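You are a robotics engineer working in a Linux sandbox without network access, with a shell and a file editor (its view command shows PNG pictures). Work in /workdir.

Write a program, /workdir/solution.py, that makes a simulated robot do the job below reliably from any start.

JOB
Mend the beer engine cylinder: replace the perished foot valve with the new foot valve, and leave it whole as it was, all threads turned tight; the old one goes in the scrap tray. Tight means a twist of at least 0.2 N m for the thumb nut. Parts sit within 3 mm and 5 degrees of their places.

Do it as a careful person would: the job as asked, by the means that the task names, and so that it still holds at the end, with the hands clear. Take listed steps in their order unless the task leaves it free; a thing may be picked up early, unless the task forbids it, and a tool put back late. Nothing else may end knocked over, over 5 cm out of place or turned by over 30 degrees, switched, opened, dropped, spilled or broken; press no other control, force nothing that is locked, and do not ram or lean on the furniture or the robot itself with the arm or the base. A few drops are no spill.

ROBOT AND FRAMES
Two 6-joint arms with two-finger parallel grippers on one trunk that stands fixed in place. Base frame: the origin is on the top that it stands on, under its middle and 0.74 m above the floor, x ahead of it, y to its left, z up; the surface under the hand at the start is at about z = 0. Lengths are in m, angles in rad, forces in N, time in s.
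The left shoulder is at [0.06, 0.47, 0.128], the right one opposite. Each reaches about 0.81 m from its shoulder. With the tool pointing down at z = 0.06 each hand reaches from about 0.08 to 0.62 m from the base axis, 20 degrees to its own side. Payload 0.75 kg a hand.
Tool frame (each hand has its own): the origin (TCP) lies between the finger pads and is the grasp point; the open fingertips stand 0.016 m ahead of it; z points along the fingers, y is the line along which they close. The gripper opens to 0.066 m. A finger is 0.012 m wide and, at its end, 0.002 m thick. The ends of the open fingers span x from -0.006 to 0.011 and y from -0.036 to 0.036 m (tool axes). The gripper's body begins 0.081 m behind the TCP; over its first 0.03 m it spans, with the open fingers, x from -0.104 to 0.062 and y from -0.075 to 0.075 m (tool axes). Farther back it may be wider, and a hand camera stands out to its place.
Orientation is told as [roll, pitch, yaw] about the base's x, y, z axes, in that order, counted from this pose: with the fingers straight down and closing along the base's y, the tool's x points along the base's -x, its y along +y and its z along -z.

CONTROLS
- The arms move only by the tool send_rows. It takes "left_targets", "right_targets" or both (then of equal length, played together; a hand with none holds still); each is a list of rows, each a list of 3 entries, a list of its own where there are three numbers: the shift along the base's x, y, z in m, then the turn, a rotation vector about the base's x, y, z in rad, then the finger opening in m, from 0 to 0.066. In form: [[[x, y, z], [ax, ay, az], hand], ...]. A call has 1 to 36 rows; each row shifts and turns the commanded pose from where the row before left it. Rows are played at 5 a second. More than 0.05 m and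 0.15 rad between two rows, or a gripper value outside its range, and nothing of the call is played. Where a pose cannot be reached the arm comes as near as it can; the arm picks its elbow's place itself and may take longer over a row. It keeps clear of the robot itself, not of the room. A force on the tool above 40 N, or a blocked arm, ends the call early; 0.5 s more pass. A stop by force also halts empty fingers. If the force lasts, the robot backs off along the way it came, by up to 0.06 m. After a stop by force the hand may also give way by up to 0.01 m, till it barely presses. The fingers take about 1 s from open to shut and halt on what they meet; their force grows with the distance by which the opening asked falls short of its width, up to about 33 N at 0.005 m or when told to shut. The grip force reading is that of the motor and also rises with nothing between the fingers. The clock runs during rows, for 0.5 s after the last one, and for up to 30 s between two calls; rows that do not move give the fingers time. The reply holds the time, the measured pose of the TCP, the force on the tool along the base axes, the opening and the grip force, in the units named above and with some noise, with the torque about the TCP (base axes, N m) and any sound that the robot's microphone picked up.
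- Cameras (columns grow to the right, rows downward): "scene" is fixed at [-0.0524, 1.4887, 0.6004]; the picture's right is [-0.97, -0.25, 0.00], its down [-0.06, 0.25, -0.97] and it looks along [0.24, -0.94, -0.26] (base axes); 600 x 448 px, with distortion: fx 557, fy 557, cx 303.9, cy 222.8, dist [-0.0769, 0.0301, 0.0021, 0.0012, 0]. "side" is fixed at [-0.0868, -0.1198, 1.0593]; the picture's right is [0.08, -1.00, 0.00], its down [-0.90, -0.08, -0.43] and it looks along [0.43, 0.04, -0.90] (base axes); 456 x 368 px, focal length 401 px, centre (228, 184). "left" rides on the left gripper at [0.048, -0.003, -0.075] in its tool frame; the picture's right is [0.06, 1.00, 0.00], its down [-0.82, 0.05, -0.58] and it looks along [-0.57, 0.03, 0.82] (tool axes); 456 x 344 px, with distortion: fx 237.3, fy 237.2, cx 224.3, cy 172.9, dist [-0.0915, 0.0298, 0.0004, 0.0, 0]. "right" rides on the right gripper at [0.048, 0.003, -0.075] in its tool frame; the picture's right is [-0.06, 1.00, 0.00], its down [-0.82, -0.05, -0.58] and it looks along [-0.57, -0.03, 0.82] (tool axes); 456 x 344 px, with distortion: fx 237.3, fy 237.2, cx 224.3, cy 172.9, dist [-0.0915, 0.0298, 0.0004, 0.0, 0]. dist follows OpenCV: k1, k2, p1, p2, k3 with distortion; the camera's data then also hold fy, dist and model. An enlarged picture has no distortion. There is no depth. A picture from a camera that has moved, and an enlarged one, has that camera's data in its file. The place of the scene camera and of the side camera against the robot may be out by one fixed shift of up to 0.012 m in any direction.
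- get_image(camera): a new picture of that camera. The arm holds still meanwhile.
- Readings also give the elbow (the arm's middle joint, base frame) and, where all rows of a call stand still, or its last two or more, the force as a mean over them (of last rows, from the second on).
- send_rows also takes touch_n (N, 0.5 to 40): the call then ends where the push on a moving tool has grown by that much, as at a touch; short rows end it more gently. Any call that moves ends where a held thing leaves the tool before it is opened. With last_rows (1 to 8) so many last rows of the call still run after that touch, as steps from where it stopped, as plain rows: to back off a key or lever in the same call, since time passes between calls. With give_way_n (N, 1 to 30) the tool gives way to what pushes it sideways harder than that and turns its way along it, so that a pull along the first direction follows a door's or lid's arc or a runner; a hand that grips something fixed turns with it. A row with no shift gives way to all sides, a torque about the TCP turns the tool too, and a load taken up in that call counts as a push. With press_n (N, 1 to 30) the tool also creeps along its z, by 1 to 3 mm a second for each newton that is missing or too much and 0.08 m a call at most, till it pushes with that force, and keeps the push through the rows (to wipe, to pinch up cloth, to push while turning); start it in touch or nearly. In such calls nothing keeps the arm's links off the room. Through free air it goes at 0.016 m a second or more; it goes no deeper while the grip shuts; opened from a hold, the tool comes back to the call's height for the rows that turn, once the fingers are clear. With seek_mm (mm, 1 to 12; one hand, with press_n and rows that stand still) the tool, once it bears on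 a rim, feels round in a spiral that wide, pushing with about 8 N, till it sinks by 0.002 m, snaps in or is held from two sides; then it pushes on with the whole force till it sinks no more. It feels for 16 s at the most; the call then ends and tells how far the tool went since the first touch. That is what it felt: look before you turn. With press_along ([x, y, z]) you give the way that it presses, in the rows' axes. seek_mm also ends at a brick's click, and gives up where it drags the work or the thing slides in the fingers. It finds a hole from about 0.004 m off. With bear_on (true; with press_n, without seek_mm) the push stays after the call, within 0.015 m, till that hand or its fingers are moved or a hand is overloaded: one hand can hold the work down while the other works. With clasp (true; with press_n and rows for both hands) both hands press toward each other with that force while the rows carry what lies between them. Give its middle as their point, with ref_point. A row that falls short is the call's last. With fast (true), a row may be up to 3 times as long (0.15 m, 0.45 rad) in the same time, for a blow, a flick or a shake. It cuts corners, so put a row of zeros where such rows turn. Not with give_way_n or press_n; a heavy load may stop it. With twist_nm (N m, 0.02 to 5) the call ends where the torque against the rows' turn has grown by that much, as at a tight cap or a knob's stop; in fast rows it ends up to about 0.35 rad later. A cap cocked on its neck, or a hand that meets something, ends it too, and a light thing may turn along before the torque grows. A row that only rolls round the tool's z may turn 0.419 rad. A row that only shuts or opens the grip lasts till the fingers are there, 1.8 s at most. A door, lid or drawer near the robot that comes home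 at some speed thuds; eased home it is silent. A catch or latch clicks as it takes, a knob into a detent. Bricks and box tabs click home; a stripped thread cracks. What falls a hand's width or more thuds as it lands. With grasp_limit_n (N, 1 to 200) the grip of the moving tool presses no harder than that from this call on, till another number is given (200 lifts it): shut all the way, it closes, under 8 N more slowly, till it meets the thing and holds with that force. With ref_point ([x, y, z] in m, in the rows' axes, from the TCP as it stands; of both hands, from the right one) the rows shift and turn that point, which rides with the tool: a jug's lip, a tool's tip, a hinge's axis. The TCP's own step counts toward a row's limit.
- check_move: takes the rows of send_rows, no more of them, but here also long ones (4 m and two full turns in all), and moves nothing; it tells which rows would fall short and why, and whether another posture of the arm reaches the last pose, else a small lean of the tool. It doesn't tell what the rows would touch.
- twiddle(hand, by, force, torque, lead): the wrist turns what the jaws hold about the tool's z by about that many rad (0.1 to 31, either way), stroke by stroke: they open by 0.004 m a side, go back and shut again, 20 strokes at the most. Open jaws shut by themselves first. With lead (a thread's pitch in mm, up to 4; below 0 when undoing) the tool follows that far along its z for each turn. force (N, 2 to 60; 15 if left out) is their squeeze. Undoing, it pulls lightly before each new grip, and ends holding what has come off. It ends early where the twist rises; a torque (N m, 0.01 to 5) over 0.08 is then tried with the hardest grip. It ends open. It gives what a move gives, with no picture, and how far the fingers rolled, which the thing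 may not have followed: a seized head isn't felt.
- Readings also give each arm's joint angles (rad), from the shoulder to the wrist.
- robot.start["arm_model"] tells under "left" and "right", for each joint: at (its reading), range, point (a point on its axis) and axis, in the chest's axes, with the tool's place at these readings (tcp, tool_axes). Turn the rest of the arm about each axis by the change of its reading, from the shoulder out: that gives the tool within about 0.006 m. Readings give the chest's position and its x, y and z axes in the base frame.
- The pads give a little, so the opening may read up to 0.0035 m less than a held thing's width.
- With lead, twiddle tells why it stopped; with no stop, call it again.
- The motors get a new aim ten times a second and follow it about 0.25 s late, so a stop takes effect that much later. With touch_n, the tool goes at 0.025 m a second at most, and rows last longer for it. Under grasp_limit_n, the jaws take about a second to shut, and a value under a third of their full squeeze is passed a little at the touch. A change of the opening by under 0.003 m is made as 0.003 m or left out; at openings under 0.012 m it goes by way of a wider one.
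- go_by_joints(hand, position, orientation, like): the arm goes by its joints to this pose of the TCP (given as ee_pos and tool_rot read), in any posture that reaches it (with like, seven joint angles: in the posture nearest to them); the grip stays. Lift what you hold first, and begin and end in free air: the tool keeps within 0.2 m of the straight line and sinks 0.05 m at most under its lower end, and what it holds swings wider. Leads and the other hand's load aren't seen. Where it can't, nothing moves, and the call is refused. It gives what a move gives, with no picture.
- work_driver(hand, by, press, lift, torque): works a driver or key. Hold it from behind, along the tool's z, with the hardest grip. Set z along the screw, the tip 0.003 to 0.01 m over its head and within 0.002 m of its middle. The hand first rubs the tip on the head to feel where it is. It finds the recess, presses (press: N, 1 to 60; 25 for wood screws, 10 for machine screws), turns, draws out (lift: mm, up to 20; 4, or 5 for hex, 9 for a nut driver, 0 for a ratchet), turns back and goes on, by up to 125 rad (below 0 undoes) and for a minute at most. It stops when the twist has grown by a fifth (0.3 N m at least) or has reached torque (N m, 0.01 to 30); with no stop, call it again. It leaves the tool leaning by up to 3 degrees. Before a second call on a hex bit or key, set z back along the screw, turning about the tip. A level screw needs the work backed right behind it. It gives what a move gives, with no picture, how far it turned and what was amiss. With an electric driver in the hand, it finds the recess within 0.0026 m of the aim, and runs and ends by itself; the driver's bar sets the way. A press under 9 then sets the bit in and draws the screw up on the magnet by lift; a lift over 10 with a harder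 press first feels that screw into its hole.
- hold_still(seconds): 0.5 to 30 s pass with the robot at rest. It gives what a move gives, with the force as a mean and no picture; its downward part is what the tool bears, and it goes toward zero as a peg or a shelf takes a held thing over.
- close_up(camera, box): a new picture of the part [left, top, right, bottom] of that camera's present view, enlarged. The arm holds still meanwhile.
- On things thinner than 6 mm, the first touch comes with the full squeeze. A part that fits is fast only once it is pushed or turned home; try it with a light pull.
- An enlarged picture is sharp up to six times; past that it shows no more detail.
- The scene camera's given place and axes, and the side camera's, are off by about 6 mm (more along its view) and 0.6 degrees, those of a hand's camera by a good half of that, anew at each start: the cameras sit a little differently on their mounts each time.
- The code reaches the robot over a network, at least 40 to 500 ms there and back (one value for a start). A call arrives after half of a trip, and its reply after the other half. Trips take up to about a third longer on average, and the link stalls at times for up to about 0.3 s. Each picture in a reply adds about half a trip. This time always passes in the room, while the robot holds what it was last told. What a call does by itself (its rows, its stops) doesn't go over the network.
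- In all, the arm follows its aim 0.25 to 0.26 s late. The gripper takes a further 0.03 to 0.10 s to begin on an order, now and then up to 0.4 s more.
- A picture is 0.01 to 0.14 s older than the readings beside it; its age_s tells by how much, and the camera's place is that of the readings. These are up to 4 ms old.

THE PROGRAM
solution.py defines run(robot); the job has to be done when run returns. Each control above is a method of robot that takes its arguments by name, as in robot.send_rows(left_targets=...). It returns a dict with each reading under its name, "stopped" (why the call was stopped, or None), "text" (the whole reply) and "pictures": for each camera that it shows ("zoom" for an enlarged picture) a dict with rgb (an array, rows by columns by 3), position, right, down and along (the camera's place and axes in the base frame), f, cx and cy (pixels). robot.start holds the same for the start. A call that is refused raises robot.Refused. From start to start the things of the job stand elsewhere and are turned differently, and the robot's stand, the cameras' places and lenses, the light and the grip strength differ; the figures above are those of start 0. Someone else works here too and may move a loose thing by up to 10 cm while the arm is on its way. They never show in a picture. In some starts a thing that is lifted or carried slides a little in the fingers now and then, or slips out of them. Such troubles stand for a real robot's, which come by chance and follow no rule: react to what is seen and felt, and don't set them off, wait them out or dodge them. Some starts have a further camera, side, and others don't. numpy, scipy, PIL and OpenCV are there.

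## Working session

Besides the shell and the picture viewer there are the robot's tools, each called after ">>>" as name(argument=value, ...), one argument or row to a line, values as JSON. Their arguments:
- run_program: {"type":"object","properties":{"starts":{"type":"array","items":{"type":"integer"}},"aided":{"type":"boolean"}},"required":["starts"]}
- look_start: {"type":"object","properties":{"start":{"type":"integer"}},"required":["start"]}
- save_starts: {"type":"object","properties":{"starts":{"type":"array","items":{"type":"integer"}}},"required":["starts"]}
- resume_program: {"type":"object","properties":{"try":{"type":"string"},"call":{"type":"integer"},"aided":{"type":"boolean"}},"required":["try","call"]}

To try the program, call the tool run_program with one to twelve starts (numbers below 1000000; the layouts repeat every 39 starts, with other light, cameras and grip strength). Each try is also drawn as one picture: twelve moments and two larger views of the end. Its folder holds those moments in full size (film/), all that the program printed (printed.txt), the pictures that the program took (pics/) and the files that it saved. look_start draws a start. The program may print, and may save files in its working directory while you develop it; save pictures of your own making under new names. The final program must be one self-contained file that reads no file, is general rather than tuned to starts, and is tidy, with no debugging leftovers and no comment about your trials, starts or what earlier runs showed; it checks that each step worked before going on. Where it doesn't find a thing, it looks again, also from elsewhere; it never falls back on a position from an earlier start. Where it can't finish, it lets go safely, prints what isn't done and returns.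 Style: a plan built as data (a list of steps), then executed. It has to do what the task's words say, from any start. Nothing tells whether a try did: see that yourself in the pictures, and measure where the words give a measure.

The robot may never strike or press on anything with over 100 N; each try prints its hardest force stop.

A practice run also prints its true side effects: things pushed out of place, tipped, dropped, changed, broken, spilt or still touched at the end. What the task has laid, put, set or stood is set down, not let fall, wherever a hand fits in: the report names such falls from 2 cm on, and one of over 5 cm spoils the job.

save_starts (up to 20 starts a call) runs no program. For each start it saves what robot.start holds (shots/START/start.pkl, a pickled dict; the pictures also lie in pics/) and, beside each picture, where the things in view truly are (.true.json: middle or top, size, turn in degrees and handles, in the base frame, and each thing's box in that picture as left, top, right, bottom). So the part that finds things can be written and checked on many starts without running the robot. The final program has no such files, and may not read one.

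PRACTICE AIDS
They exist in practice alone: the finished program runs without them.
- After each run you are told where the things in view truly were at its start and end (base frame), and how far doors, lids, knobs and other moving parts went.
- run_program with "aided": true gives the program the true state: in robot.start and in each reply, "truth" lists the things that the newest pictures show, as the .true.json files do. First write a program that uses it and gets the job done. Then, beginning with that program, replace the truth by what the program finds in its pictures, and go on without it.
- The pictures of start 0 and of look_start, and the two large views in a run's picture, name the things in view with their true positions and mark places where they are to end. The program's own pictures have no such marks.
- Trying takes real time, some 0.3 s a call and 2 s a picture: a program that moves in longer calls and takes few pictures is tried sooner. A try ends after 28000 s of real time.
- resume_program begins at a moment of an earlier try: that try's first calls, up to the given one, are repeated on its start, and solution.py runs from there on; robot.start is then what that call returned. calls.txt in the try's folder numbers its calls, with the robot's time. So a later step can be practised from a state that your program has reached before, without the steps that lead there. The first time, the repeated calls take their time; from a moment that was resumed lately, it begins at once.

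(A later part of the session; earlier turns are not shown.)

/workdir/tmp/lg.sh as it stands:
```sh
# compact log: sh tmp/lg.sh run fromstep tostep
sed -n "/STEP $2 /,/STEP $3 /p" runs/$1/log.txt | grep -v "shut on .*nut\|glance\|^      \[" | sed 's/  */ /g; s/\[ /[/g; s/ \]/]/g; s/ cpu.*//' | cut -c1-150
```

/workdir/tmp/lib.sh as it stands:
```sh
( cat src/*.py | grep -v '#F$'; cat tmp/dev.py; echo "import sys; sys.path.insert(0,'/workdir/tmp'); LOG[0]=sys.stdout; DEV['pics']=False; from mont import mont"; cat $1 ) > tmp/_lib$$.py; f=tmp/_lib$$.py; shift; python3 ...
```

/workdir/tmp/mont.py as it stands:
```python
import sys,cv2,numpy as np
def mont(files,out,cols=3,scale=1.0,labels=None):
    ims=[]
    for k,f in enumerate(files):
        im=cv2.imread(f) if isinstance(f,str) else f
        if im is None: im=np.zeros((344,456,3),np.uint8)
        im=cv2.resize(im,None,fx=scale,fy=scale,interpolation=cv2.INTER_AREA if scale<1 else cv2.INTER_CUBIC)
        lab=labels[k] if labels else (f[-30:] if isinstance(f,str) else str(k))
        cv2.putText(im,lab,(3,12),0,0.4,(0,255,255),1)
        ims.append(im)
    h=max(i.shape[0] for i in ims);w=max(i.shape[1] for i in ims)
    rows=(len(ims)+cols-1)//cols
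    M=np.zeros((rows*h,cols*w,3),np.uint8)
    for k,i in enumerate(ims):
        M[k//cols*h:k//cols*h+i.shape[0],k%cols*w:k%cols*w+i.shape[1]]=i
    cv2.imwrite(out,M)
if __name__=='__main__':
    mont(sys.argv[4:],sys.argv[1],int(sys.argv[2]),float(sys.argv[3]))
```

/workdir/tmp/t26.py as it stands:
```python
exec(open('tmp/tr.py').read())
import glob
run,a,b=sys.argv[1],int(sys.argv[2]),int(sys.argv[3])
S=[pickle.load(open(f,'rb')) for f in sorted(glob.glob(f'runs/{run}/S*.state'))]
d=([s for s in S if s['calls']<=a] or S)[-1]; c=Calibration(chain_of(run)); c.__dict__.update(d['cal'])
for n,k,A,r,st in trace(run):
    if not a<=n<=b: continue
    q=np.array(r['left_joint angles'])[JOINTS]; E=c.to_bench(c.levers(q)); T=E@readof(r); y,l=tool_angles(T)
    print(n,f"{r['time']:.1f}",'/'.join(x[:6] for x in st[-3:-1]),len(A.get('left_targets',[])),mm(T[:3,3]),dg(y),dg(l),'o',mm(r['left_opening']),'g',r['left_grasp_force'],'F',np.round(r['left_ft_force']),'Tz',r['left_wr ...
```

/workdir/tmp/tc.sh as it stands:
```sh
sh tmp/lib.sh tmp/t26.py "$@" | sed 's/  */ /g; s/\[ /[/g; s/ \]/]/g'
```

>>> run_program(
  starts=[6,8,9,10,12,14,15,16],
)

```text
start 6: the program ran to its end; ended at 237 s after 136 calls; force stops 0; side effects: none; picture: runs/032_start6/film.png
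truly, at the start (base frame, m): foot valve middle [0.463, 0.183, 0.017], turned 37.0 degrees; steel barrel middle [0.301, 0.167, 0.097], turned -97.0 degrees; piston middle [0.301, 0.167, 0.136], turned -97.0 degrees; top cover middle [0.301, 0.167, 0.165], turned -97.0 degrees; thumb nut middle [0.307, 0.217, 0.172], turned -97.0 degrees; thumb nut middle [0.295, 0.118, 0.172], turned -97.0 degrees; scrap tray top [0.31, -0.036, 0.004], turned -127.0 degrees; leaflet middle [0.557, -0.387, 0.133], turned -97.0 degrees; tasting glass middle [0.342, -0.648, 0.035], turned 83.0 degrees; valve spindle middle [0.329, -0.239, 0.043], turned 83.0 degrees; coil spring middle [0.271, -0.232, 0.037], turned 83.0 degrees; measure badge middle [0.335, -0.183, 0.022], turned -97.0 degrees; sealing ring middle [0.278, -0.174, 0.033], turned 83.0 degrees; leaflet middle [0.618, 0.13, 0.133], turned -97.0 degrees; scrap tray middle [0.31, -0.036, 0.013], turned -127.0 degrees
truly, at the end (base frame, m): foot valve middle [0.463, 0.183, 0.017], turned 37.0 degrees; valve cage middle [0.301, 0.167, 0.047], turned -97.0 degrees; steel barrel middle [0.301, 0.167, 0.098], turned -97.0 degrees; piston middle [0.301, 0.167, 0.136], turned -97.0 degrees; top cover middle [0.301, 0.167, 0.165], turned -97.0 degrees; thumb nut middle [0.127, 0.236, 0.007], turned -61.0 degrees; thumb nut middle [0.295, 0.118, 0.172], turned -97.0 degrees; scrap tray top [0.31, -0.036, 0.004], turned -127.0 degrees; leaflet middle [0.557, -0.387, 0.133], turned -97.0 degrees; tasting glass middle [0.342, -0.648, 0.035], turned 83.0 degrees; tasting glass middle [0.254, -0.638, 0.035], turned 83.0 degrees; valve spindle middle [0.329, -0.239, 0.043], turned 83.0 degrees; red miniature middle [0.331, -0.732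, 0.053], turned -97.0 degrees; coil spring middle [0.271, -0.232, 0.037], turned 83.0 degrees; tasting glass middle [0.167, -0.627, 0.035], turned 83.0 degrees; measure badge middle [0.335, -0.183, 0.022], turned -97.0 degrees
Trouble while trying to take off the left nut: injected drop
Trouble while trying to take off the left nut: the hand has no room at the left nut
Trouble while trying to take off the left nut: the hand has no room at the left nut
Trouble while trying to take off the left nut: the hand has no room at the left nut
Not done: take off the left nut; take off the right nut; take off the cover; take out the piston; take off the barrel; take out the valve cage; put the perished valve in the scrap tray; fit the new valve; put back the valve cage; put back the barrel; put back the piston; put back the cover; run the left nut down; run the right nut down; tighten the nuts; make sure that the cylinder is whole; make sure that the perished valve is in the scrap tray; take the hand clear

start 8: the program ran to its end; ended at 1135 s after 796 calls; force stops 0; side effects: none; picture: runs/032_start8/film.png
truly, at the start (base frame, m): foot valve middle [0.355, 0.034, 0.017], turned 20.0 degrees; valve cage middle [0.264, 0.191, 0.047], turned -87.0 degrees; steel barrel middle [0.264, 0.191, 0.097], turned -87.0 degrees; piston middle [0.264, 0.191, 0.136], turned -87.0 degrees; top cover middle [0.264, 0.191, 0.165], turned -87.0 degrees; thumb nut middle [0.261, 0.241, 0.172], turned -87.0 degrees; thumb nut middle [0.266, 0.141, 0.172], turned -87.0 degrees; scrap tray top [0.379, 0.253, 0.004], turned 154.0 degrees; tasting glass middle [0.35, -0.611, 0.035], turned 93.0 degrees; tasting glass middle [0.262, -0.615, 0.035], turned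 93.0 degrees; tasting glass middle [0.438, -0.607, 0.035], turned 93.0 degrees; scrap tray middle [0.379, 0.253, 0.013], turned 154.0 degrees; red miniature middle [0.441, -0.691, 0.053], turned -87.0 degrees; coil spring middle [0.3, -0.208, 0.037], turned 93.0 degrees; valve spindle middle [0.358, -0.205, 0.043], turned 93.0 degrees; leaflet middle [0.57, 0.202, 0.133], turned -86.0 degrees
truly, at the end (base frame, m): foot valve middle [0.263, 0.191, 0.035], turned -23.0 degrees; valve cage middle [0.263, 0.192, 0.047], turned -87.0 degrees; steel barrel middle [0.263, 0.192, 0.097], turned -120.0 degrees; piston middle [0.263, 0.192, 0.136], turned -94.0 degrees; top cover middle [0.264, 0.192, 0.165], turned -87.0 degrees; thumb nut middle [0.261, 0.241, 0.172], turned -9.0 degrees; thumb nut middle [0.266, 0.141, 0.172], turned 64.0 degrees; perished foot valve middle [0.379, 0.254, 0.021], turned -68.0 degrees; scrap tray top [0.379, 0.253, 0.004], turned 154.0 degrees; tasting glass middle [0.35, -0.611, 0.035], turned 93.0 degrees; tasting glass middle [0.262, -0.615, 0.035], turned 93.0 degrees; scrap tray middle [0.379, 0.253, 0.013], turned 154.0 degrees; tasting glass middle [0.438, -0.607, 0.035], turned 93.0 degrees; red miniature middle [0.441, -0.691, 0.053], turned -87.0 degrees; coil spring middle [0.3, -0.208, 0.037], turned 93.0 degrees; valve spindle middle [0.358, -0.205, 0.043], turned 93.0 degrees
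Trouble while trying to take out the piston: injected drop
Trouble while trying to fit the new valve: the fingers did not get the new valve
Trouble while trying to fit the new valve: the hand has no room at the new valve
The cylinder is whole again with its new valve, and the old one is in the scrap tray.

start 9: the program ran to its end; ended at 470 s after 287 calls; force stops 0; side effects: cylinder piston on the floor; picture: runs/032_start9/film.png
truly, at the start (base frame, m): foot valve middle [0.293, 0.328, 0.017], turned -32.0 degrees; steel barrel middle [0.265, 0.183, 0.097], turned -92.0 degrees; piston middle [0.265, 0.183, 0.136], turned -92.0 degrees; top cover middle [0.265, 0.183, 0.165], turned -92.0 degrees; thumb nut middle [0.267, 0.233, 0.172], turned -92.0 degrees; thumb nut middle [0.264, 0.133, 0.172], turned -92.0 degrees; scrap tray top [0.348, 0.036, 0.004], turned -67.0 degrees; tasting glass middle [0.286, -0.624, 0.035], turned 88.0 degrees; tasting glass middle [0.374, -0.627, 0.035], turned 88.0 degrees; tasting glass middle [0.198, -0.621, 0.035], turned 88.0 degrees; red miniature middle [0.37, -0.711, 0.053], turned -92.0 degrees; leaflet middle [0.566, -0.348, 0.133], turned -92.0 degrees; valve spindle middle [0.327, -0.22, 0.043], turned 88.0 degrees; coil spring middle [0.269, -0.218, 0.037], turned 88.0 degrees; blue miniature middle [0.368, -0.777, 0.053], turned -92.0 degrees; sealing ring middle [0.271, -0.16, 0.033], turned 88.0 degrees
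truly, at the end (base frame, m): foot valve middle [0.293, 0.328, 0.017], turned -32.0 degrees; valve cage middle [0.264, 0.183, 0.047], turned -92.0 degrees; steel barrel middle [0.07, 0.25, 0.028], turned 152.0 degrees; piston middle [-0.693, -0.08, -0.724], turned -180.0 degrees; top cover middle [0.198, -0.019, 0.016], turned -107.0 degrees; thumb nut middle [0.121, 0.125, 0.007], turned 69.0 degrees; thumb nut middle [0.14, 0.058, 0.007], turned 166.0 degrees; scrap tray top [0.348, 0.036, 0.004], turned -67.0 degrees; tasting glass middle [0.286, -0.624, 0.035], turned 88.0 degrees; tasting glass middle [0.374, -0.627, 0.035], turned 88.0 degrees; tasting glass middle [0.198, -0.621, 0.035], turned 88.0 degrees; red miniature middle [0.37, -0.711, 0.053], turned -92.0 degrees; leaflet middle [0.566, -0.348, 0.133], turned -92.0 degrees; valve spindle middle [0.327, -0.22, 0.043], turned 88.0 degrees; leaflet middle [0.56, 0.279, 0.133], turned -100.0 degrees; coil spring middle [0.269, -0.218, 0.037], turned 88.0 degrees
Trouble while trying to take off the barrel: injected drop
Trouble while trying to take off the barrel: the arm finds no way there
Trouble while trying to take off the barrel: the arm finds no way there
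Trouble while trying to take off the barrel: the arm finds no way there
Not done: take off the barrel; take out the valve cage; put the perished valve in the scrap tray; fit the new valve; put back the valve cage; put back the barrel; put back the piston; put back the cover; run the left nut down; run the right nut down; tighten the nuts; make sure that the cylinder is whole; make sure that the perished valve is in the scrap tray; take the hand clear

start 10: the program ran to its end; ended at 977 s after 704 calls; force stops 0; side effects: none; picture: runs/032_start10/film.png
truly, at the start (base frame, m): foot valve middle [0.373, 0.349, 0.017], turned -88.0 degrees; valve cage middle [0.303, 0.171, 0.047], turned -84.0 degrees; steel barrel middle [0.303, 0.171, 0.097], turned -84.0 degrees; piston middle [0.303, 0.171, 0.136], turned -84.0 degrees; top cover middle [0.303, 0.171, 0.165], turned -84.0 degrees; thumb nut middle [0.298, 0.221, 0.172], turned -84.0 degrees; thumb nut middle [0.309, 0.121, 0.172], turned -84.0 degrees; scrap tray top [0.429, -0.028, 0.004], turned -156.0 degrees; tasting glass middle [0.353, -0.634, 0.035], turned 96.0 degrees; tasting glass middle [0.44, -0.624, 0.035], turned 96.0 degrees; coil spring middle [0.365, -0.225, 0.037], turned 96.0 degrees; tasting glass middle [0.528, -0.614, 0.035], turned 96.0 degrees; valve spindle middle [0.422, -0.218, 0.043], turned 96.0 degrees; sealing ring middle [0.358, -0.167, 0.033], turned 96.0 degrees; red miniature middle [0.536, -0.699, 0.053], turned -84.0 degrees; measure badge middle [0.416, -0.163, 0.022], turned -84.0 degrees
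truly, at the end (base frame, m): foot valve middle [0.304, 0.171, 0.035], turned -120.0 degrees; valve cage middle [0.303, 0.171, 0.047], turned -128.0 degrees; steel barrel middle [0.303, 0.171, 0.098], turned -114.0 degrees; piston middle [0.303, 0.171, 0.136], turned -83.0 degrees; top cover middle [0.303, 0.172, 0.165], turned -84.0 degrees; thumb nut middle [0.298, 0.221, 0.173], turned -88.0 degrees; thumb nut middle [0.235, 0.115, 0.007], turned 27.0 degrees; perished foot valve middle [0.419, -0.013, 0.018], turned -161.0 degrees; scrap tray top [0.429, -0.029, 0.004], turned -156.0 degrees; tasting glass middle [0.353, -0.634, 0.035], turned 96.0 degrees; tasting glass middle [0.44, -0.624, 0.035], turned 96.0 degrees; coil spring middle [0.365, -0.225, 0.037], turned 96.0 degrees; valve spindle middle [0.422, -0.218, 0.043], turned 96.0 degrees; tasting glass middle [0.528, -0.614, 0.035], turned 96.0 degrees; sealing ring middle [0.358, -0.167, 0.033], turned 96.0 degrees; red miniature middle [0.536, -0.699, 0.053], turned -84.0 degrees
Trouble while trying to take out the valve cage: injected drop
Trouble while trying to run the right nut down: injected drop
Trouble while trying to run the right nut down: the hand has no room at the right nut
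Trouble while trying to run the right nut down: the hand has no room at the right nut
Trouble while trying to run the right nut down: the hand has no room at the right nut
Not done: run the right nut down; tighten the nuts; make sure that the cylinder is whole; make sure that the perished valve is in the scrap tray; take the hand clear

start 12: the program ran to its end; ended at 501 s after 322 calls; force stops 0; side effects: old valve was dropped, not set down; picture: runs/032_start12/film.png
truly, at the start (base frame, m): foot valve middle [0.198, 0.271, 0.017], turned 145.0 degrees; valve cage middle [0.286, 0.2, 0.047], turned -85.0 degrees; steel barrel middle [0.286, 0.2, 0.097], turned -85.0 degrees; piston middle [0.286, 0.2, 0.136], turned -85.0 degrees; top cover middle [0.286, 0.2, 0.165], turned -85.0 degrees; thumb nut middle [0.282, 0.249, 0.172], turned -85.0 degrees; thumb nut middle [0.291, 0.15, 0.172], turned -85.0 degrees; scrap tray top [0.404, 0.285, 0.004], turned 115.0 degrees; tasting glass middle [0.319, -0.606, 0.035], turned 95.0 degrees; tasting glass middle [0.407, -0.598, 0.035], turned 95.0 degrees; tasting glass middle [0.494, -0.59, 0.035], turned 95.0 degrees; scrap tray middle [0.404, 0.285, 0.013], turned 115.0 degrees; red miniature middle [0.501, -0.675, 0.053], turned -85.0 degrees; coil spring middle [0.339, -0.197, 0.037], turned 95.0 degrees; valve spindle middle [0.397, -0.192, 0.043], turned 95.0 degrees; leaflet middle [0.584, 0.235, 0.133], turned -86.0 degrees
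truly, at the end (base frame, m): foot valve middle [0.198, 0.271, 0.017], turned 145.0 degrees; valve cage middle [0.246, 0.051, 0.013], turned -100.0 degrees; steel barrel middle [0.331, 0.455, 0.058], turned -40.0 degrees; piston middle [0.043, 0.139, 0.076], turned -144.0 degrees; top cover middle [0.291, 0.343, 0.017], turned -56.0 degrees; thumb nut middle [0.148, 0.126, 0.007], turned 1.0 degrees; thumb nut middle [0.174, 0.064, 0.007], turned 169.0 degrees; perished foot valve middle [0.313, 0.237, 0.051], turned -78.0 degrees; scrap tray top [0.408, 0.282, 0.004], turned 115.0 degrees; tasting glass middle [0.319, -0.606, 0.035], turned 95.0 degrees; tasting glass middle [0.407, -0.598, 0.035], turned 95.0 degrees; scrap tray middle [0.408, 0.282, 0.013], turned 115.0 degrees; tasting glass middle [0.494, -0.59, 0.035], turned 95.0 degrees; red miniature middle [0.501, -0.675, 0.053], turned -85.0 degrees; coil spring middle [0.339, -0.197, 0.037], turned 95.0 degrees; valve spindle middle [0.397, -0.192, 0.043], turned 95.0 degrees
Trouble while trying to take off the cover: injected drop
Trouble while trying to put the perished valve in the scrap tray: injected drop
Trouble while trying to put the perished valve in the scrap tray: the hand has no room at the old valve
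Trouble while trying to put the perished valve in the scrap tray: the hand has no room at the old valve
Trouble while trying to put the perished valve in the scrap tray: the hand has no room at the old valve
Not done: put the perished valve in the scrap tray; fit the new valve; put back the valve cage; put back the barrel; put back the piston; put back the cover; run the left nut down; run the right nut down; tighten the nuts; make sure that the cylinder is whole; make sure that the perished valve is in the scrap tray; take the hand clear

start 14: the program ran to its end; ended at 1114 s after 779 calls; force stops 0; side effects: none; picture: runs/032_start14/film.png
truly, at the start (base frame, m): foot valve middle [0.399, 0.034, 0.017], turned -66.0 degrees; valve cage middle [0.305, 0.166, 0.047], turned -90.0 degrees; steel barrel middle [0.305, 0.166, 0.097], turned -90.0 degrees; piston middle [0.305, 0.166, 0.136], turned -90.0 degrees; top cover middle [0.305, 0.166, 0.165], turned -90.0 degrees; thumb nut middle [0.305, 0.216, 0.172], turned -90.0 degrees; thumb nut middle [0.304, 0.116, 0.172], turned -90.0 degrees; scrap tray top [0.381, -0.061, 0.004], turned -89.0 degrees; tasting glass middle [0.262, -0.638, 0.035], turned 90.0 degrees; tasting glass middle [0.35, -0.639, 0.035], turned 90.0 degrees; tasting glass middle [0.438, -0.639, 0.035], turned 90.0 degrees; coil spring middle [0.32, -0.234, 0.037], turned 90.0 degrees; valve spindle middle [0.378, -0.234, 0.043], turned 90.0 degrees; red miniature middle [0.437, -0.724, 0.053], turned -90.0 degrees; leaflet middle [0.622, -0.354, 0.133], turned -90.0 degrees; sealing ring middle [0.321, -0.176, 0.033], turned 90.0 degrees
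truly, at the end (base frame, m): foot valve middle [0.305, 0.166, 0.035], turned -36.0 degrees; valve cage middle [0.304, 0.168, 0.047], turned -91.0 degrees; steel barrel middle [0.304, 0.168, 0.097], turned -121.0 degrees; piston middle [0.305, 0.167, 0.136], turned -91.0 degrees; top cover middle [0.304, 0.167, 0.165], turned -90.0 degrees; thumb nut middle [0.305, 0.216, 0.172], turned 63.0 degrees; thumb nut middle [0.304, 0.116, 0.172], turned -115.0 degrees; perished foot valve middle [0.374, -0.055, 0.016], turned 149.0 degrees; scrap tray top [0.381, -0.061, 0.004], turned -89.0 degrees; tasting glass middle [0.262, -0.638, 0.035], turned 90.0 degrees; tasting glass middle [0.35, -0.639, 0.035], turned 90.0 degrees; tasting glass middle [0.438, -0.639, 0.035], turned 90.0 degrees; coil spring middle [0.32, -0.234, 0.037], turned 90.0 degrees; valve spindle middle [0.378, -0.234, 0.043], turned 90.0 degrees; red miniature middle [0.437, -0.724, 0.053], turned -90.0 degrees; leaflet middle [0.622, -0.354, 0.133], turned -90.0 degrees
The cylinder is whole again with its new valve, and the old one is in the scrap tray.

start 15: the program ran to its end; ended at 1195 s after 750 calls; force stops 0; side effects: none; picture: runs/032_start15/film.png
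truly, at the start (base frame, m): foot valve middle [0.199, 0.282, 0.017], turned 172.0 degrees; valve cage middle [0.262, 0.152, 0.047], turned -89.0 degrees; steel barrel middle [0.262, 0.152, 0.097], turned -89.0 degrees; piston middle [0.262, 0.151, 0.136], turned -89.0 degrees; top cover middle [0.262, 0.152, 0.165], turned -89.0 degrees; thumb nut middle [0.261, 0.201, 0.172], turned -89.0 degrees; thumb nut middle [0.264, 0.102, 0.172], turned -89.0 degrees; scrap tray top [0.378, 0.01, 0.004], turned -56.0 degrees; tasting glass middle [0.33, -0.652, 0.035], turned 91.0 degrees; tasting glass middle [0.242, -0.654, 0.035], turned 91.0 degrees; valve spindle middle [0.347, -0.247, 0.043], turned 91.0 degrees; coil spring middle [0.289, -0.248, 0.037], turned 91.0 degrees; tasting glass middle [0.418, -0.65, 0.035], turned 91.0 degrees; leaflet middle [0.594, -0.36, 0.133], turned -89.0 degrees; red miniature middle [0.419, -0.735, 0.053], turned -89.0 degrees; sealing ring middle [0.288, -0.19, 0.033], turned 91.0 degrees
truly, at the end (base frame, m): foot valve middle [0.262, 0.152, 0.035], turned 127.0 degrees; valve cage middle [0.263, 0.152, 0.047], turned -89.0 degrees; steel barrel middle [0.264, 0.153, 0.097], turned -119.0 degrees; piston middle [0.263, 0.152, 0.136], turned -89.0 degrees; top cover middle [0.263, 0.152, 0.165], turned -89.0 degrees; thumb nut middle [0.261, 0.201, 0.172], turned 8.0 degrees; thumb nut middle [0.264, 0.102, 0.172], turned -161.0 degrees; perished foot valve middle [0.375, 0.009, 0.021], turned 0.0 degrees; scrap tray top [0.379, 0.01, 0.004], turned -56.0 degrees; tasting glass middle [0.33, -0.652, 0.035], turned 91.0 degrees; tasting glass middle [0.242, -0.654, 0.035], turned 91.0 degrees; valve spindle middle [0.347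, -0.247, 0.043], turned 91.0 degrees; coil spring middle [0.289, -0.248, 0.037], turned 91.0 degrees; tasting glass middle [0.418, -0.65, 0.035], turned 91.0 degrees; leaflet middle [0.594, -0.36, 0.133], turned -89.0 degrees; red miniature middle [0.419, -0.735, 0.053], turned -89.0 degrees
Trouble while trying to take off the right nut: the arm was stopped (stopped in row 1 (left hand): the held thing left the tool; the commanded pose is now the measured one)
Trouble while trying to take off the right nut: the arm was stopped (stopped in row 6 (left hand): the held thing left the tool; the commanded pose is now the measured one)
The cylinder is whole again with its new valve, and the old one is in the scrap tray.

start 16: the program ran to its end; ended at 1062 s after 756 calls; force stops 0; side effects: none; picture: runs/032_start16/film.png
truly, at the start (base frame, m): foot valve middle [0.356, 0.308, 0.017], turned 61.0 degrees; valve cage middle [0.252, 0.194, 0.047], turned -90.0 degrees; steel barrel middle [0.252, 0.194, 0.097], turned -90.0 degrees; piston middle [0.252, 0.194, 0.136], turned -90.0 degrees; top cover middle [0.252, 0.194, 0.165], turned -90.0 degrees; thumb nut middle [0.252, 0.244, 0.172], turned -90.0 degrees; thumb nut middle [0.252, 0.144, 0.172], turned -90.0 degrees; scrap tray top [0.322, -0.056, 0.004], turned -84.0 degrees; tasting glass middle [0.301, -0.611, 0.035], turned 90.0 degrees; tasting glass middle [0.213, -0.611, 0.035], turned 90.0 degrees; tasting glass middle [0.389, -0.611, 0.035], turned 90.0 degrees; red miniature middle [0.388, -0.696, 0.053], turned -90.0 degrees; leaflet middle [0.571, -0.326, 0.133], turned -90.0 degrees; valve spindle middle [0.327, -0.206, 0.043], turned 90.0 degrees; coil spring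 middle [0.269, -0.206, 0.037], turned 90.0 degrees; leaflet middle [0.57, 0.194, 0.133], turned -90.0 degrees
truly, at the end (base frame, m): foot valve middle [0.252, 0.194, 0.035], turned 30.0 degrees; valve cage middle [0.252, 0.194, 0.047], turned -91.0 degrees; steel barrel middle [0.252, 0.194, 0.097], turned -105.0 degrees; piston middle [0.252, 0.194, 0.136], turned -90.0 degrees; top cover middle [0.252, 0.194, 0.165], turned -91.0 degrees; thumb nut middle [0.252, 0.244, 0.172], turned 109.0 degrees; thumb nut middle [0.252, 0.144, 0.172], turned -102.0 degrees; perished foot valve middle [0.32, -0.038, 0.021], turned -97.0 degrees; scrap tray top [0.322, -0.057, 0.004], turned -84.0 degrees; tasting glass middle [0.301, -0.611, 0.035], turned 90.0 degrees; tasting glass middle [0.213, -0.611, 0.035], turned 90.0 degrees; tasting glass middle [0.389, -0.611, 0.035], turned 90.0 degrees; red miniature middle [0.388, -0.696, 0.053], turned -90.0 degrees; leaflet middle [0.571, -0.326, 0.133], turned -90.0 degrees; valve spindle middle [0.327, -0.206, 0.043], turned 90.0 degrees; coil spring middle [0.269, -0.206, 0.037], turned 90.0 degrees
The cylinder is whole again with its new valve, and the old one is in the scrap tray.
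```

```bash
cd /workdir; grep -a ROLLTEST runs/032_start14/log.txt; sh tmp/lg.sh 032_start15 3 4 | head -34; grep -a "left the tool" runs/032_start15/log.txt | grep -a TROUBLE | sed 's/.*one)//'
```

```text
ROLLTEST 0.02 False [ 0.  -0.1 -0.1] 2.787
ROLLTEST 0.03 False [ 0.4  0.  -0.8] 2.798
ROLLTEST 0.05 False [ 0.6 -0.6 -0.1] 2.798
STEP 3 take off the right nut t=168 call 91
 [025_sight] share 0.84 n 100 d [0.3 -1. 0.5] [-0.2 -0.2 -0.] 
 [026_right_nut] share 0.54 n 283 d [0.1 0. -0.3] [0. -1.1 -0.] at [0.1 -50. 164.7] tilt 1.1 yaw -0.0
 stroke t=193 off [-0. -0.2 1.1] [-0.2 -0.6 -0.] F [3.5, -2.2, 0.4] Tz -0.1 o 24.3 q5 2.80
 stroke t=206 off [0.2 -0.6 -0.3] [0.4 0.3 -0.] F [-1.2, 3.7, 2.0] Tz -0.04 o 24.3 q5 2.81
 stroke t=219 off [-0.1 0.8 0.9] [0.1 -0.1 -0.] F [1.2, -2.1, -0.1] Tz -0.04 o 23.9 q5 2.80
 stroke t=230 off [-0.3 -1.1 1.1] [-0.3 -0.3 -0.] F [-0.1, 1.5, -0.4] Tz -0.04 o 22.8 q5 2.79
 stroke t=244 off [0.1 -0.7 2.] [-0.2 0.1 -0.] F [-1.8, 3.5, -5.1] Tz -0.04 o 22.8 q5 2.79
 stroke t=258 off [-0. -0.8 -0.5] [0.1 0.9 -0.] F [1.1, -0.5, -12.6] Tz -0.05 o 22.8 q5 2.80
 stroke t=271 off [-0.6 0.6 4.9] [0.4 -0. 0.] F [-0.2, -0.2, -1.0] Tz -0.05 o 22.8 q5 2.82
 choose room 0.028 yaw -56.7 lean [0.1 -0.8] at [-139.9 -68.4 19.8]
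 STOP stopped in row 1 (left hand): the held thing left the tool; the commanded pose is now the measured one
TROUBLE the arm was stopped (stopped in row 1 (left hand): the held thing left the tool; the commanded pose is now the measured one) t 272.2 call 145 
 DROPPED right nut [-1.3 -51.5 195.6]
 find right nut
 [027_right_nut] share 0.67 n 178 d [0.5 -0.4 -0.5] [-0.3 -0.7 -0.] at [0.5 -50.4 170.5] tilt 0.8 yaw -0.0
 [029_sight] share 0.92 n 81 d [0.6 -1. 0.4] [-0.2 -0.1 -0.] 
 [030_right_nut] share 0.50 n 290 d [-0.6 0.4 0.2] [-0. 0. 0.] at [-0.1 -50.1 170.7] tilt 0.8 yaw -0.0
 STOP stopped in row 6 (left hand): the held thing left the tool; the commanded pose is now the measured one
TROUBLE the arm was stopped (stopped in row 6 (left hand): the held thing left the tool; the commanded pose is now the measured one) t 299.2 call 161 
 DROPPED right nut [15.8 -35.9 170.9]
 find right nut
 [031_right_nut] share 0.64 n 175 d [0.2 -0.7 -6.8] [-0.3 -0.6 -0.] at [0.2 -50.7 170.2] tilt 0.7 yaw -0.0
 [033_sight] share 0.82 n 96 d [0.3 -0.5 0.3] [-0.2 -0.2 -0.] 
 [034_right_nut] share 0.55 n 288 d [-0.7 0.6 0.7] [-0.5 0.8 -0.] at [-0.5 -50.1 170.9] tilt 0.8 yaw -0.0
 stroke t=327 off [-0.5 -1.3 10.9] [-0.1 -0.3 0.] F [-0.6, 1.4, -2.4] Tz -0.03 o 23.9 q5 2.80
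 choose room 0.028 yaw -57.9 lean [-0.5 0.8] at [-139.9 -67.8 21.2]
 [035_held] share 0.47 n 226 d [-0.4 0.1 0.6] [0.3 -0.7 0.] at [-0.5 0.3 21.8] tilt 179.0 yaw -42.9
 lowered t=341 off [-0.6 0.8 0.1] [0.4 -0.3 0.] F [-0.5, 2.2, 3.7] Tz -0.03 o 23.9 q5 0.41
 bears t=342 off [-0.6 0.8 0.1] [0.4 -0.3 0.] F [-0.5, 2.9, 7.6] Tz 0.02 o 23.9 q5 0.41
 [036_right_nut] share 0.52 n 304 d [-0.1 0.1 -0.5] [0.5 1.1 0.] at [-140.7 -67. -0.4] tilt 1.2 yaw 165.1
STEP 4 take off the cover t=346 call 190
 t 272.2 call 145 at [ -1.5 -51.  215.2] ['unscrew:1722', 'put_by:1564', 'set_down:1540', 'travel:1211', 'reach:1203', 'rise:1166', 'plumb:931', 'go:919', 'dropping:1974', 'rows:858']
 t 299.2 call 161 at [ 15.5 -36.9 188.6] ['unscrew:1713', 'roll:957', 'dropping:1974', 'rows:858']
```

```bash
cd /workdir && f(){ grep -a -A$3 "INJECTED DROP $2" runs/032_start$1/log.txt | grep -av "glance\|^      \[\|injected" | sed 's/  */ /g; s/\[ /[/g; s/ \]/]/g; s/ d \[.*\] at/ at/' | cut -c1-140; }; f 6 left 14; f 10 right 14; f 9 barrel 22; f 12 old 14; grep -a -B8 -A16 "did not get the new" runs/032_start8/log.txt | grep -av "glance\|^      \[" | sed 's/  */ /g; s/\[ /[/g; s/ \]/]/g' | cut -c1-150
```

```text
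INJECTED DROP left nut
 DROPPED left nut [-1.4 146.5 121.6]
 find left nut
 [029_left_nut] share 0.04 n 125 at [-1. 146.4 12.6] tilt 89.2 yaw 26.4
 [030_left_nut] share 0.44 n 30 at [39.2 62.5 6.3] tilt 86.7 yaw -125.3
 [031_left_nut] share 0.42 n 103 at [141.6 163. 14.2] tilt 89.9 yaw -82.8
 [032_left_nut] share 0.25 n 88 at [138.1 216.7 15.1] tilt 178.1 yaw 180.0
 [034_left_nut] share 0.13 n 132 at [15. 144.9 17.2] tilt 85.6 yaw 31.2
 [035_left_nut] share 0.22 n 104 at [56.5 64. 14.4] tilt 176.4 yaw -179.9
 [036_left_nut] share 0.33 n 67 at [147.5 131.9 14.1] tilt 87.1 yaw 115.0
 [037_left_nut] share 0.37 n 42 at [56.4 48.7 12.9] tilt 93.4 yaw 86.7
 [039_left_nut] share 0.03 n 130 at [-1.2 146.5 11.3] tilt 88.9 yaw -123.6
INJECTED DROP right nut
 DROPPED right nut [-86.5 -61.6 160.9]
 find right nut
 [144_right_nut] share 0.64 n 162 at [-72.2 -50.6 9.] tilt 179.1 yaw 179.7
 [146_rack] share 0.49 n 128 at [-0.1 57.2 0.] tilt 0.0 yaw 90.1
 [147_rack] share 0.57 n 88 at [11.1 57.1 0.] tilt 0.0 yaw 90.0
 [148_rack] share 0.17 n 145 at [-97.6 63.1 -0.] tilt 0.0 yaw 2.1
TROUBLE the hand has no room at the right nut t 952.2 call 691 at [-100.1 20. 195.3] ['run_down:1765', 'start_nut:1730', 'fetch:1594', 'stan
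 [151_rack] share 0.23 n 201 at [-88.8 45.6 0.] tilt 0.0 yaw 90.4
 [152_rack] share 0.56 n 87 at [11.3 57.2 0.] tilt 0.0 yaw 90.0
 [153_rack] share 0.52 n 128 at [0.2 57.3 0.] tilt 0.0 yaw 90.0
INJECTED DROP barrel
 DROPPED barrel [-295.4 -34. 142.6]
 find barrel
 [044_barrel] share 0.30 n 122 at [-328.5 -41.3 40.8] tilt 92.2 yaw 88.6
 [045_barrel] share 0.39 n 107 at [-412.5 -229.2 24.2] tilt 90.7 yaw -1.7
 [046_barrel] share 0.43 n 142 at [-376.5 -217.5 31.6] tilt 93.2 yaw 2.6
 [047_barrel] share 0.46 n 136 at [-371.7 -202.3 41.4] tilt 92.4 yaw 4.1
 via [108.2 314.4 63.]
 via [38.8 304. 63.]
 [051_rack] share 0.24 n 258 at [-395.8 -119.7 0.] tilt 0.0 yaw 0.2
 [052_rack] share 0.31 n 122 at [-476.5 -129.7 -0.] tilt 0.0 yaw -0.0
 [053_rack] share 0.39 n 155 at [-477.9 -297.3 0.] tilt 0.0 yaw -0.3
 choose room 0.028 yaw -169.2 lean [-11.5 -45.9] at [-443.4 -205.6 44.2]
 [055_barrel] share 0.18 n 219 at [-372.6 -204.5 47.1] tilt 93.0 yaw 8.4
 find barrel
 [056_barrel] share 0.47 n 129 at [-399.1 -190.9 25.3] tilt 89.4 yaw -82.7
 choose room 0.028 yaw -89.9 lean [-0.6 -0.] at [-399. -255.8 37.]
TROUBLE the arm finds no way there t 443.5 call 278 at [-325.2 -70.3 179.7] ['park:1600', 'stand_up:1586', 'take_anyhow:1573', 'take:1513', 
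INJECTED DROP old valve
 DROPPED old valve [60.1 88.2 172.8]
 find old valve
 [053_old_valve] share 0.38 n 101 at [54.3 92.4 6.6] tilt 70.8 yaw 29.0
 [054_old_valve] share 0.50 n 181 at [109.2 187.1 1.6] tilt 56.0 yaw 0.1
 [055_old_valve] share 0.36 n 48 at [70.9 247. 12.4] tilt 95.2 yaw 121.5
 [056_old_valve] share 0.46 n 168 at [157.1 234. 29.7] tilt 126.5 yaw -0.2
 [058_old_valve] share 0.47 n 85 at [54.3 88.9 2.] tilt 59.1 yaw 27.6
 [059_old_valve] share 0.46 n 158 at [149.5 117.1 6.9] tilt 83.1 yaw 114.3
 [060_old_valve] share 0.49 n 154 at [156.8 233.5 29.3] tilt 129.4 yaw -0.1
 [061_old_valve] share 0.38 n 122 at [39.3 26.1 26.1] tilt 127.7 yaw -119.9
 [063_old_valve] share 0.32 n 118 at [46. 73.2 21.4] tilt 89.5 yaw -67.2
 [054_tray] share 0.71 n 71 d [-0. 0.1 0.] [0. 0. -0.1] at [118.9 55.7 -0.] tilt 0.0 yaw 151.0
 [055_old_valve] share 0.70 n 222 d [0.5 1.7 -0.3] [-1.1 -1.5 -0.] at [118.6 57.8 3.7] tilt 0.3 yaw 19.3
STEP 9 fit the new valve t=428 call 275 cpu 39
 choose room 0.028 yaw -57.0 lean [-1.7 -1.1] at [86. -160.4 38.]
 choose room 0.028 yaw -57.0 lean [-1.7 -1.1] at [86. -160.4 38.]
 [056_new_valve] share 0.59 n 427 d [-2.1 -2.5 1.5] [-0.3 -0.1 0.] at [83.1 -161.8 -0.6] tilt 0.3 yaw -0.0
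 grip at t=440 off [-0.2 -0.8 1.1] [-0.1 0.8 0.] F [1.6, -2.2, -1.8] Tz 0.02 o 31.0 q5 0.02
 shut on new valve: 0.0
TROUBLE the fingers did not get the new valve t 441.8 call 286 at [83.5 -163.6 40.6] ['seat:1662', 'fetch:1595', 'take:1526', 'shut:1219']
 choose room 0.028 yaw -57.0 lean [-1.7 -1.1] at [83.9 -163. 39.5]
 choose room 0.028 yaw -57.0 lean [-1.7 -1.1] at [83.9 -163. 39.5]
 [057_new_valve] share 0.06 n 430 d [1.1 3.7 1.1] [-0. -0.1 -0.] at [84.2 -158. 0.5] tilt 0.1 yaw -0.0
 find new valve
 [058_new_valve] share 0.70 n 176 d [2.4 5.8 -3.5] [-0.5 0.7 -1.9] at [85.5 -155.9 -0.5] tilt 56.6 yaw 149.3
TROUBLE the hand has no room at the new valve t 447.8 call 292 at [52.9 -103.6 220.6] ['seat:1662', 'fetch:1595', 'take:1510']
 [060_rack] share 0.30 n 188 d [32.9 9.5 0.] [-0. -0. 1.] at [176.3 -38.4 0.] tilt 0.0 yaw 1.0
 [061_rack] share 0.14 n 241 d [-11.9 -13. 0.] [-0. -0. 0.7] at [96.5 -78.5 0.] tilt 0.0 yaw 105.7
 [062_rack] share 0.21 n 220 d [36. -4.1 0.] [-0. -0. 1.] at [177.2 -93.2 0.] tilt 0.0 yaw 1.0
 choose room 0.012 yaw -32.4 lean [-11.1 -17.4] at [71.5 -147.1 21.]
 [064_new_valve] share 0.65 n 406 d [-0.2 -0.1 2.2] [0.6 0.6 0.1] at [85.2 -156. 1.7] tilt 55.8 yaw 149.0
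 grip at t=470 off [0.1 0.2 -0.8] [0. 0.2 -0.5] F [0.7, -0.1, 1.7] Tz -0.04 o 46.0 q5 0.70
 shut on new valve: 21.7
 choose room 0.028 yaw -91.3 lean [36.1 -0.3] at [131.9 -80. 24.5]
```

```bash
cd /workdir && grep -a "left_nut\] share 0.[5-9]\|rack\] share 0.[5-9]" runs/032_start6/log.txt | sed 's/  */ /g; s/ d \[.*\] at/ at/' ; grep -a "old_valve\] share 0.[5-9]\|rack\] share 0.[5-9]" runs/032_start12/log.txt | sed 's/  */ /g; s/ d \[.*\] at/ at/'; python3 tmp/mont.py tmp/m.png 3 0.9 runs/032_start8/056_new_valve.jpg runs/032_start8/057_new_valve.jpg runs/032_start10/144_right_nut.jpg runs/032_start9/047_barrel.jpg runs/032_start9/056_barrel.jpg runs/032_start12/061_old_valve.jpg; ls runs/032_start6/*glance.jpg | tail -8 | tr '\n' ' '
```

```text
 [028_left_nut] share 0.58 n 263 at [ -0. 50.2 164.9] tilt 1.2 yaw 0.0
 [041_left_nut] share 0.52 n 103 at [57.5 46.3 14.5] tilt 101.3 yaw -0.1
 [045_left_nut] share 0.58 n 124 at [-183.6 48. 11. ] tilt 179.2 yaw -179.9
 [052_old_valve] share 0.76 n 213 at [-0.1 -0.1 17.6] tilt 0.2 yaw 0.0
 [054_old_valve] share 0.50 n 181 at [109.2 187.1 1.6] tilt 56.0 yaw 0.1
 [066_old_valve] share 0.64 n 100 at [15.4 41.5 24.3] tilt 102.3 yaw 179.7
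 [070_old_valve] share 0.55 n 89 at [17.5 44.2 19.1] tilt 106.0 yaw -90.2
 [072_rack] share 0.60 n 42 at [ 9.3 -6.3 -0. ] tilt 0.0 yaw 33.5
 [075_old_valve] share 0.56 n 93 at [17.4 44.3 17.6] tilt 107.3 yaw -89.7
 [077_old_valve] share 0.56 n 79 at [18.2 43.9 16.6] tilt 106.9 yaw -89.8
runs/032_start6/048_glance.jpg runs/032_start6/052_glance.jpg runs/032_start6/053_glance.jpg runs/032_start6/054_glance.jpg runs/032_start6/058_glance.jpg runs/032_start6/059_glance.jpg runs/032_start6/060_glance.jpg runs/032_start6/064_glance.jpg 
```

View /workdir/tmp/m.png

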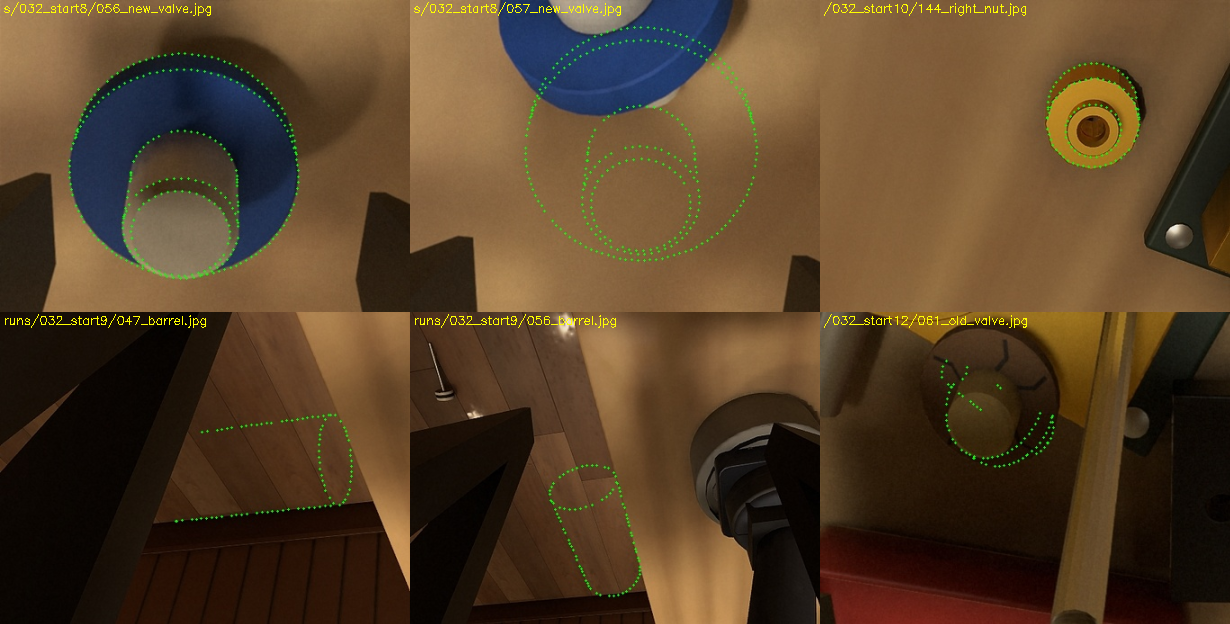

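```bash
cd /workdir && sh tmp/tc.sh 032_start8 276 286; for n in barrel piston cage cover new_valve old_valve left_nut right_nut; do echo -n "$n: "; grep -ah "_$n\] " runs/032_start1[456]/log.txt runs/031*/log.txt | awk '{print $3}' | sort -n | tr '\n' ' '; echo; done; for s in 14 15 16; do grep -a "_held\]\|^STEP" runs/032_start$s/log.txt | awk '/STEP/{printf " |%s:",$2} /held/{printf " %s",$3}'; echo; done; sh tmp/lg.sh 032_start16 14 20 | grep -a "height\|STEP\|STOP\|cover\]\|sight\]" | cut -c1-110
```

```text
276 431.6 go/droppi 12 [83.6 -156.3 60.] -56.9 [-1.7 -1.] o 31.0 g 0.0 F [-2. 4. 0.] Tz 0.04 q5 0.03 
278 433.2 go/droppi 1 [83.3 -163.7 60.9] -57.3 [-1.8 -1.1] o 31.0 g 0.1 F [-3. 4. -1.] Tz -0.01 q5 0.03 
279 434.1 trim/droppi 1 [83.8 -163.5 60.3] -57.4 [-1.6 -1.1] o 31.0 g 0.1 F [-3. 4. 0.] Tz 0.0 q5 0.03 
280 435.6 go/droppi 4 [87.5 -165. 43.] -56.9 [-2.1 -1.5] o 31.0 g 0.1 F [1. -1. 2.] Tz -0.02 q5 0.03 
281 436.4 go/droppi 1 [82.3 -163.4 34.2] -56.9 [-1.9 -1.] o 31.3 g 0.6 F [3. -6. 2.] Tz -0.05 q5 0.04 
282 437.3 go/droppi 1 [84.3 -158.6 34.4] -56.5 [-1.1 -0.8] o 31.0 g 0.4 F [-0. -0. -0.] Tz -0.04 q5 0.04 
283 438.4 go/droppi 2 [87.1 -163. 39.8] -56.6 [-1.9 -1.5] o 31.0 g 0.0 F [-1. 2. -1.] Tz 0.06 q5 0.04 
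284 439.3 trim/droppi 1 [84.2 -163.5 40.8] -56.8 [-2.2 -0.6] o 31.0 g 0.0 F [1. -2. -0.] Tz 0.04 q5 0.03 
285 440.3 trim/droppi 1 [83.8 -163.5 40.6] -57.0 [-2. -0.4] o 31.0 g 0.0 F [2. -2. -2.] Tz 0.02 q5 0.02 
286 441.8 grip/droppi 2 [83.5 -163.6 40.6] -57.2 [-2.1 -0.4] o 0.0 g 25.9 F [1. -2. -2.] Tz 0.06 q5 0.02 
barrel: 0.55 0.56 0.57 0.58 0.58 0.59 0.60 0.60 0.63 0.63 0.64 0.64 0.66 0.66 0.66 0.66 0.67 0.68 
piston: 0.66 0.68 0.68 0.70 0.71 0.74 0.74 0.75 0.75 0.76 0.76 0.76 0.78 0.78 0.78 0.79 0.80 0.80 
cage: 0.09 0.12 0.56 0.57 0.57 0.61 0.61 0.61 0.61 0.62 0.63 0.64 0.64 0.64 0.65 0.65 0.66 0.66 0.68 0.69 0.69 
cover: 0.80 0.81 0.81 0.81 0.81 0.81 0.82 0.82 0.83 0.84 0.84 0.84 0.85 0.86 0.87 0.88 0.88 0.88 0.88 0.89 0.90 
new_valve: 0.64 0.65 0.67 0.72 0.75 0.76 0.79 0.79 0.80 0.81 0.82 0.84 
old_valve: 0.26 0.69 0.69 0.72 0.74 0.74 0.75 0.76 0.76 0.77 0.79 0.81 0.82 
left_nut: 0.52 0.56 0.58 0.58 0.58 0.58 0.59 0.59 0.59 0.60 0.60 0.60 0.60 0.61 0.61 0.61 0.62 0.63 0.63 0.63 0.63 0.63 0.64 0.64 0.65 0.66 0.67 0.67 0.69 
right_nut: 0.50 0.51 0.52 0.52 0.52 0.53 0.53 0.54 0.54 0.54 0.54 0.54 0.54 0.55 0.55 0.55 0.55 0.56 0.56 0.56 0.56 0.56 0.56 0.57 0.57 0.58 0.58 0.58 0.59 0.59 0.59 0.59 0.60 0.60 0.61 0.63 0.64 0.65 0.67 
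 |0: |1: |2: 0.51 |3: 0.48 |4: 0.85 |5: 0.68 |6: 0.73 |7: 0.64 |8: 0.60 |9: 0.54 0.59 |10: 0.64 0.62 |11: 0.68 0.69 |12: 0.69 0.72 |13: 0.84 0.83 |14: 0.59 0.58 |15: 0.56 0.59 |16: |17: |18: |19:
 |0: |1: |2: 0.57 |3: 0.47 |4: 0.82 |5: 0.70 |6: 0.72 |7: 0.68 |8: 0.61 |9: 0.69 0.69 |10: 0.60 0.58 |11: 0.65 0.66 |12: 0.65 0.69 |13: 0.84 0.85 |14: 0.54 0.54 |15: 0.50 0.57 |16: |17: |18: |19:
 |0: |1: |2: 0.61 |3: 0.53 |4: 0.82 |5: 0.69 |6: 0.64 |7: 0.59 |8: 0.56 |9: 0.65 0.67 |10: 0.60 0.65 |11: 0.64 0.59 |12: 0.65 0.68 |13: 0.82 0.81 |14: 0.56 0.56 |15: 0.54 0.57 |16: |17: |18: |19:
STEP 14 run the left nut down t=664 call 494
 [097_sight] share 0.62 n 78 d [-0.3 0.2 -0.] [-0. -0.1 0.1] 
 height left nut 4.8 []
 height left nut 1.0 []
STEP 15 run the right nut down t=774 call 567
 [103_sight] share 0.73 n 200 d [0.4 0. 0.2] [0.1 0.1 0.] 
 height right nut 4.7 []
 height right nut 1.4 []
 height right nut 0.4 []
STEP 16 tighten the nuts t=912 call 659
 height right nut 0.1 []
 height left nut 0.8 []
 height right nut -0.2 []
 STOP stopped in row 13 (left hand): the torque grew by the amount asked; the commanded pose is now the measur
 height left nut 0.7 []
 height right nut -0.4 []
 STOP stopped in row 5 (left hand): the torque grew by the amount asked; the commanded pose is now the measure
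 height left nut -0.1 []
 STOP stopped in row 10 (left hand): the torque grew by the amount asked; the commanded pose is now the measur
 height right nut -0.2 []
 STOP stopped in row 5 (left hand): the torque grew by the amount asked; the commanded pose is now the measure
STEP 17 make sure that the cylinder is whole t=1049 call 747
 [114_sight] share 0.66 n 722 d [-0.1 -0.5 -0.1] [0. -0. 0.] 
 [115_cover] share 0.80 n 345 d [0.2 0.1 -0.7] [0. 0.5 -0.9] at [0.2 0.1 148.3] tilt 0.5 yaw -0.9
STEP 18 make sure that the perished valve is in the scrap tray t=1054 call 752
STEP 19 take the hand clear t=1058 call 755
```

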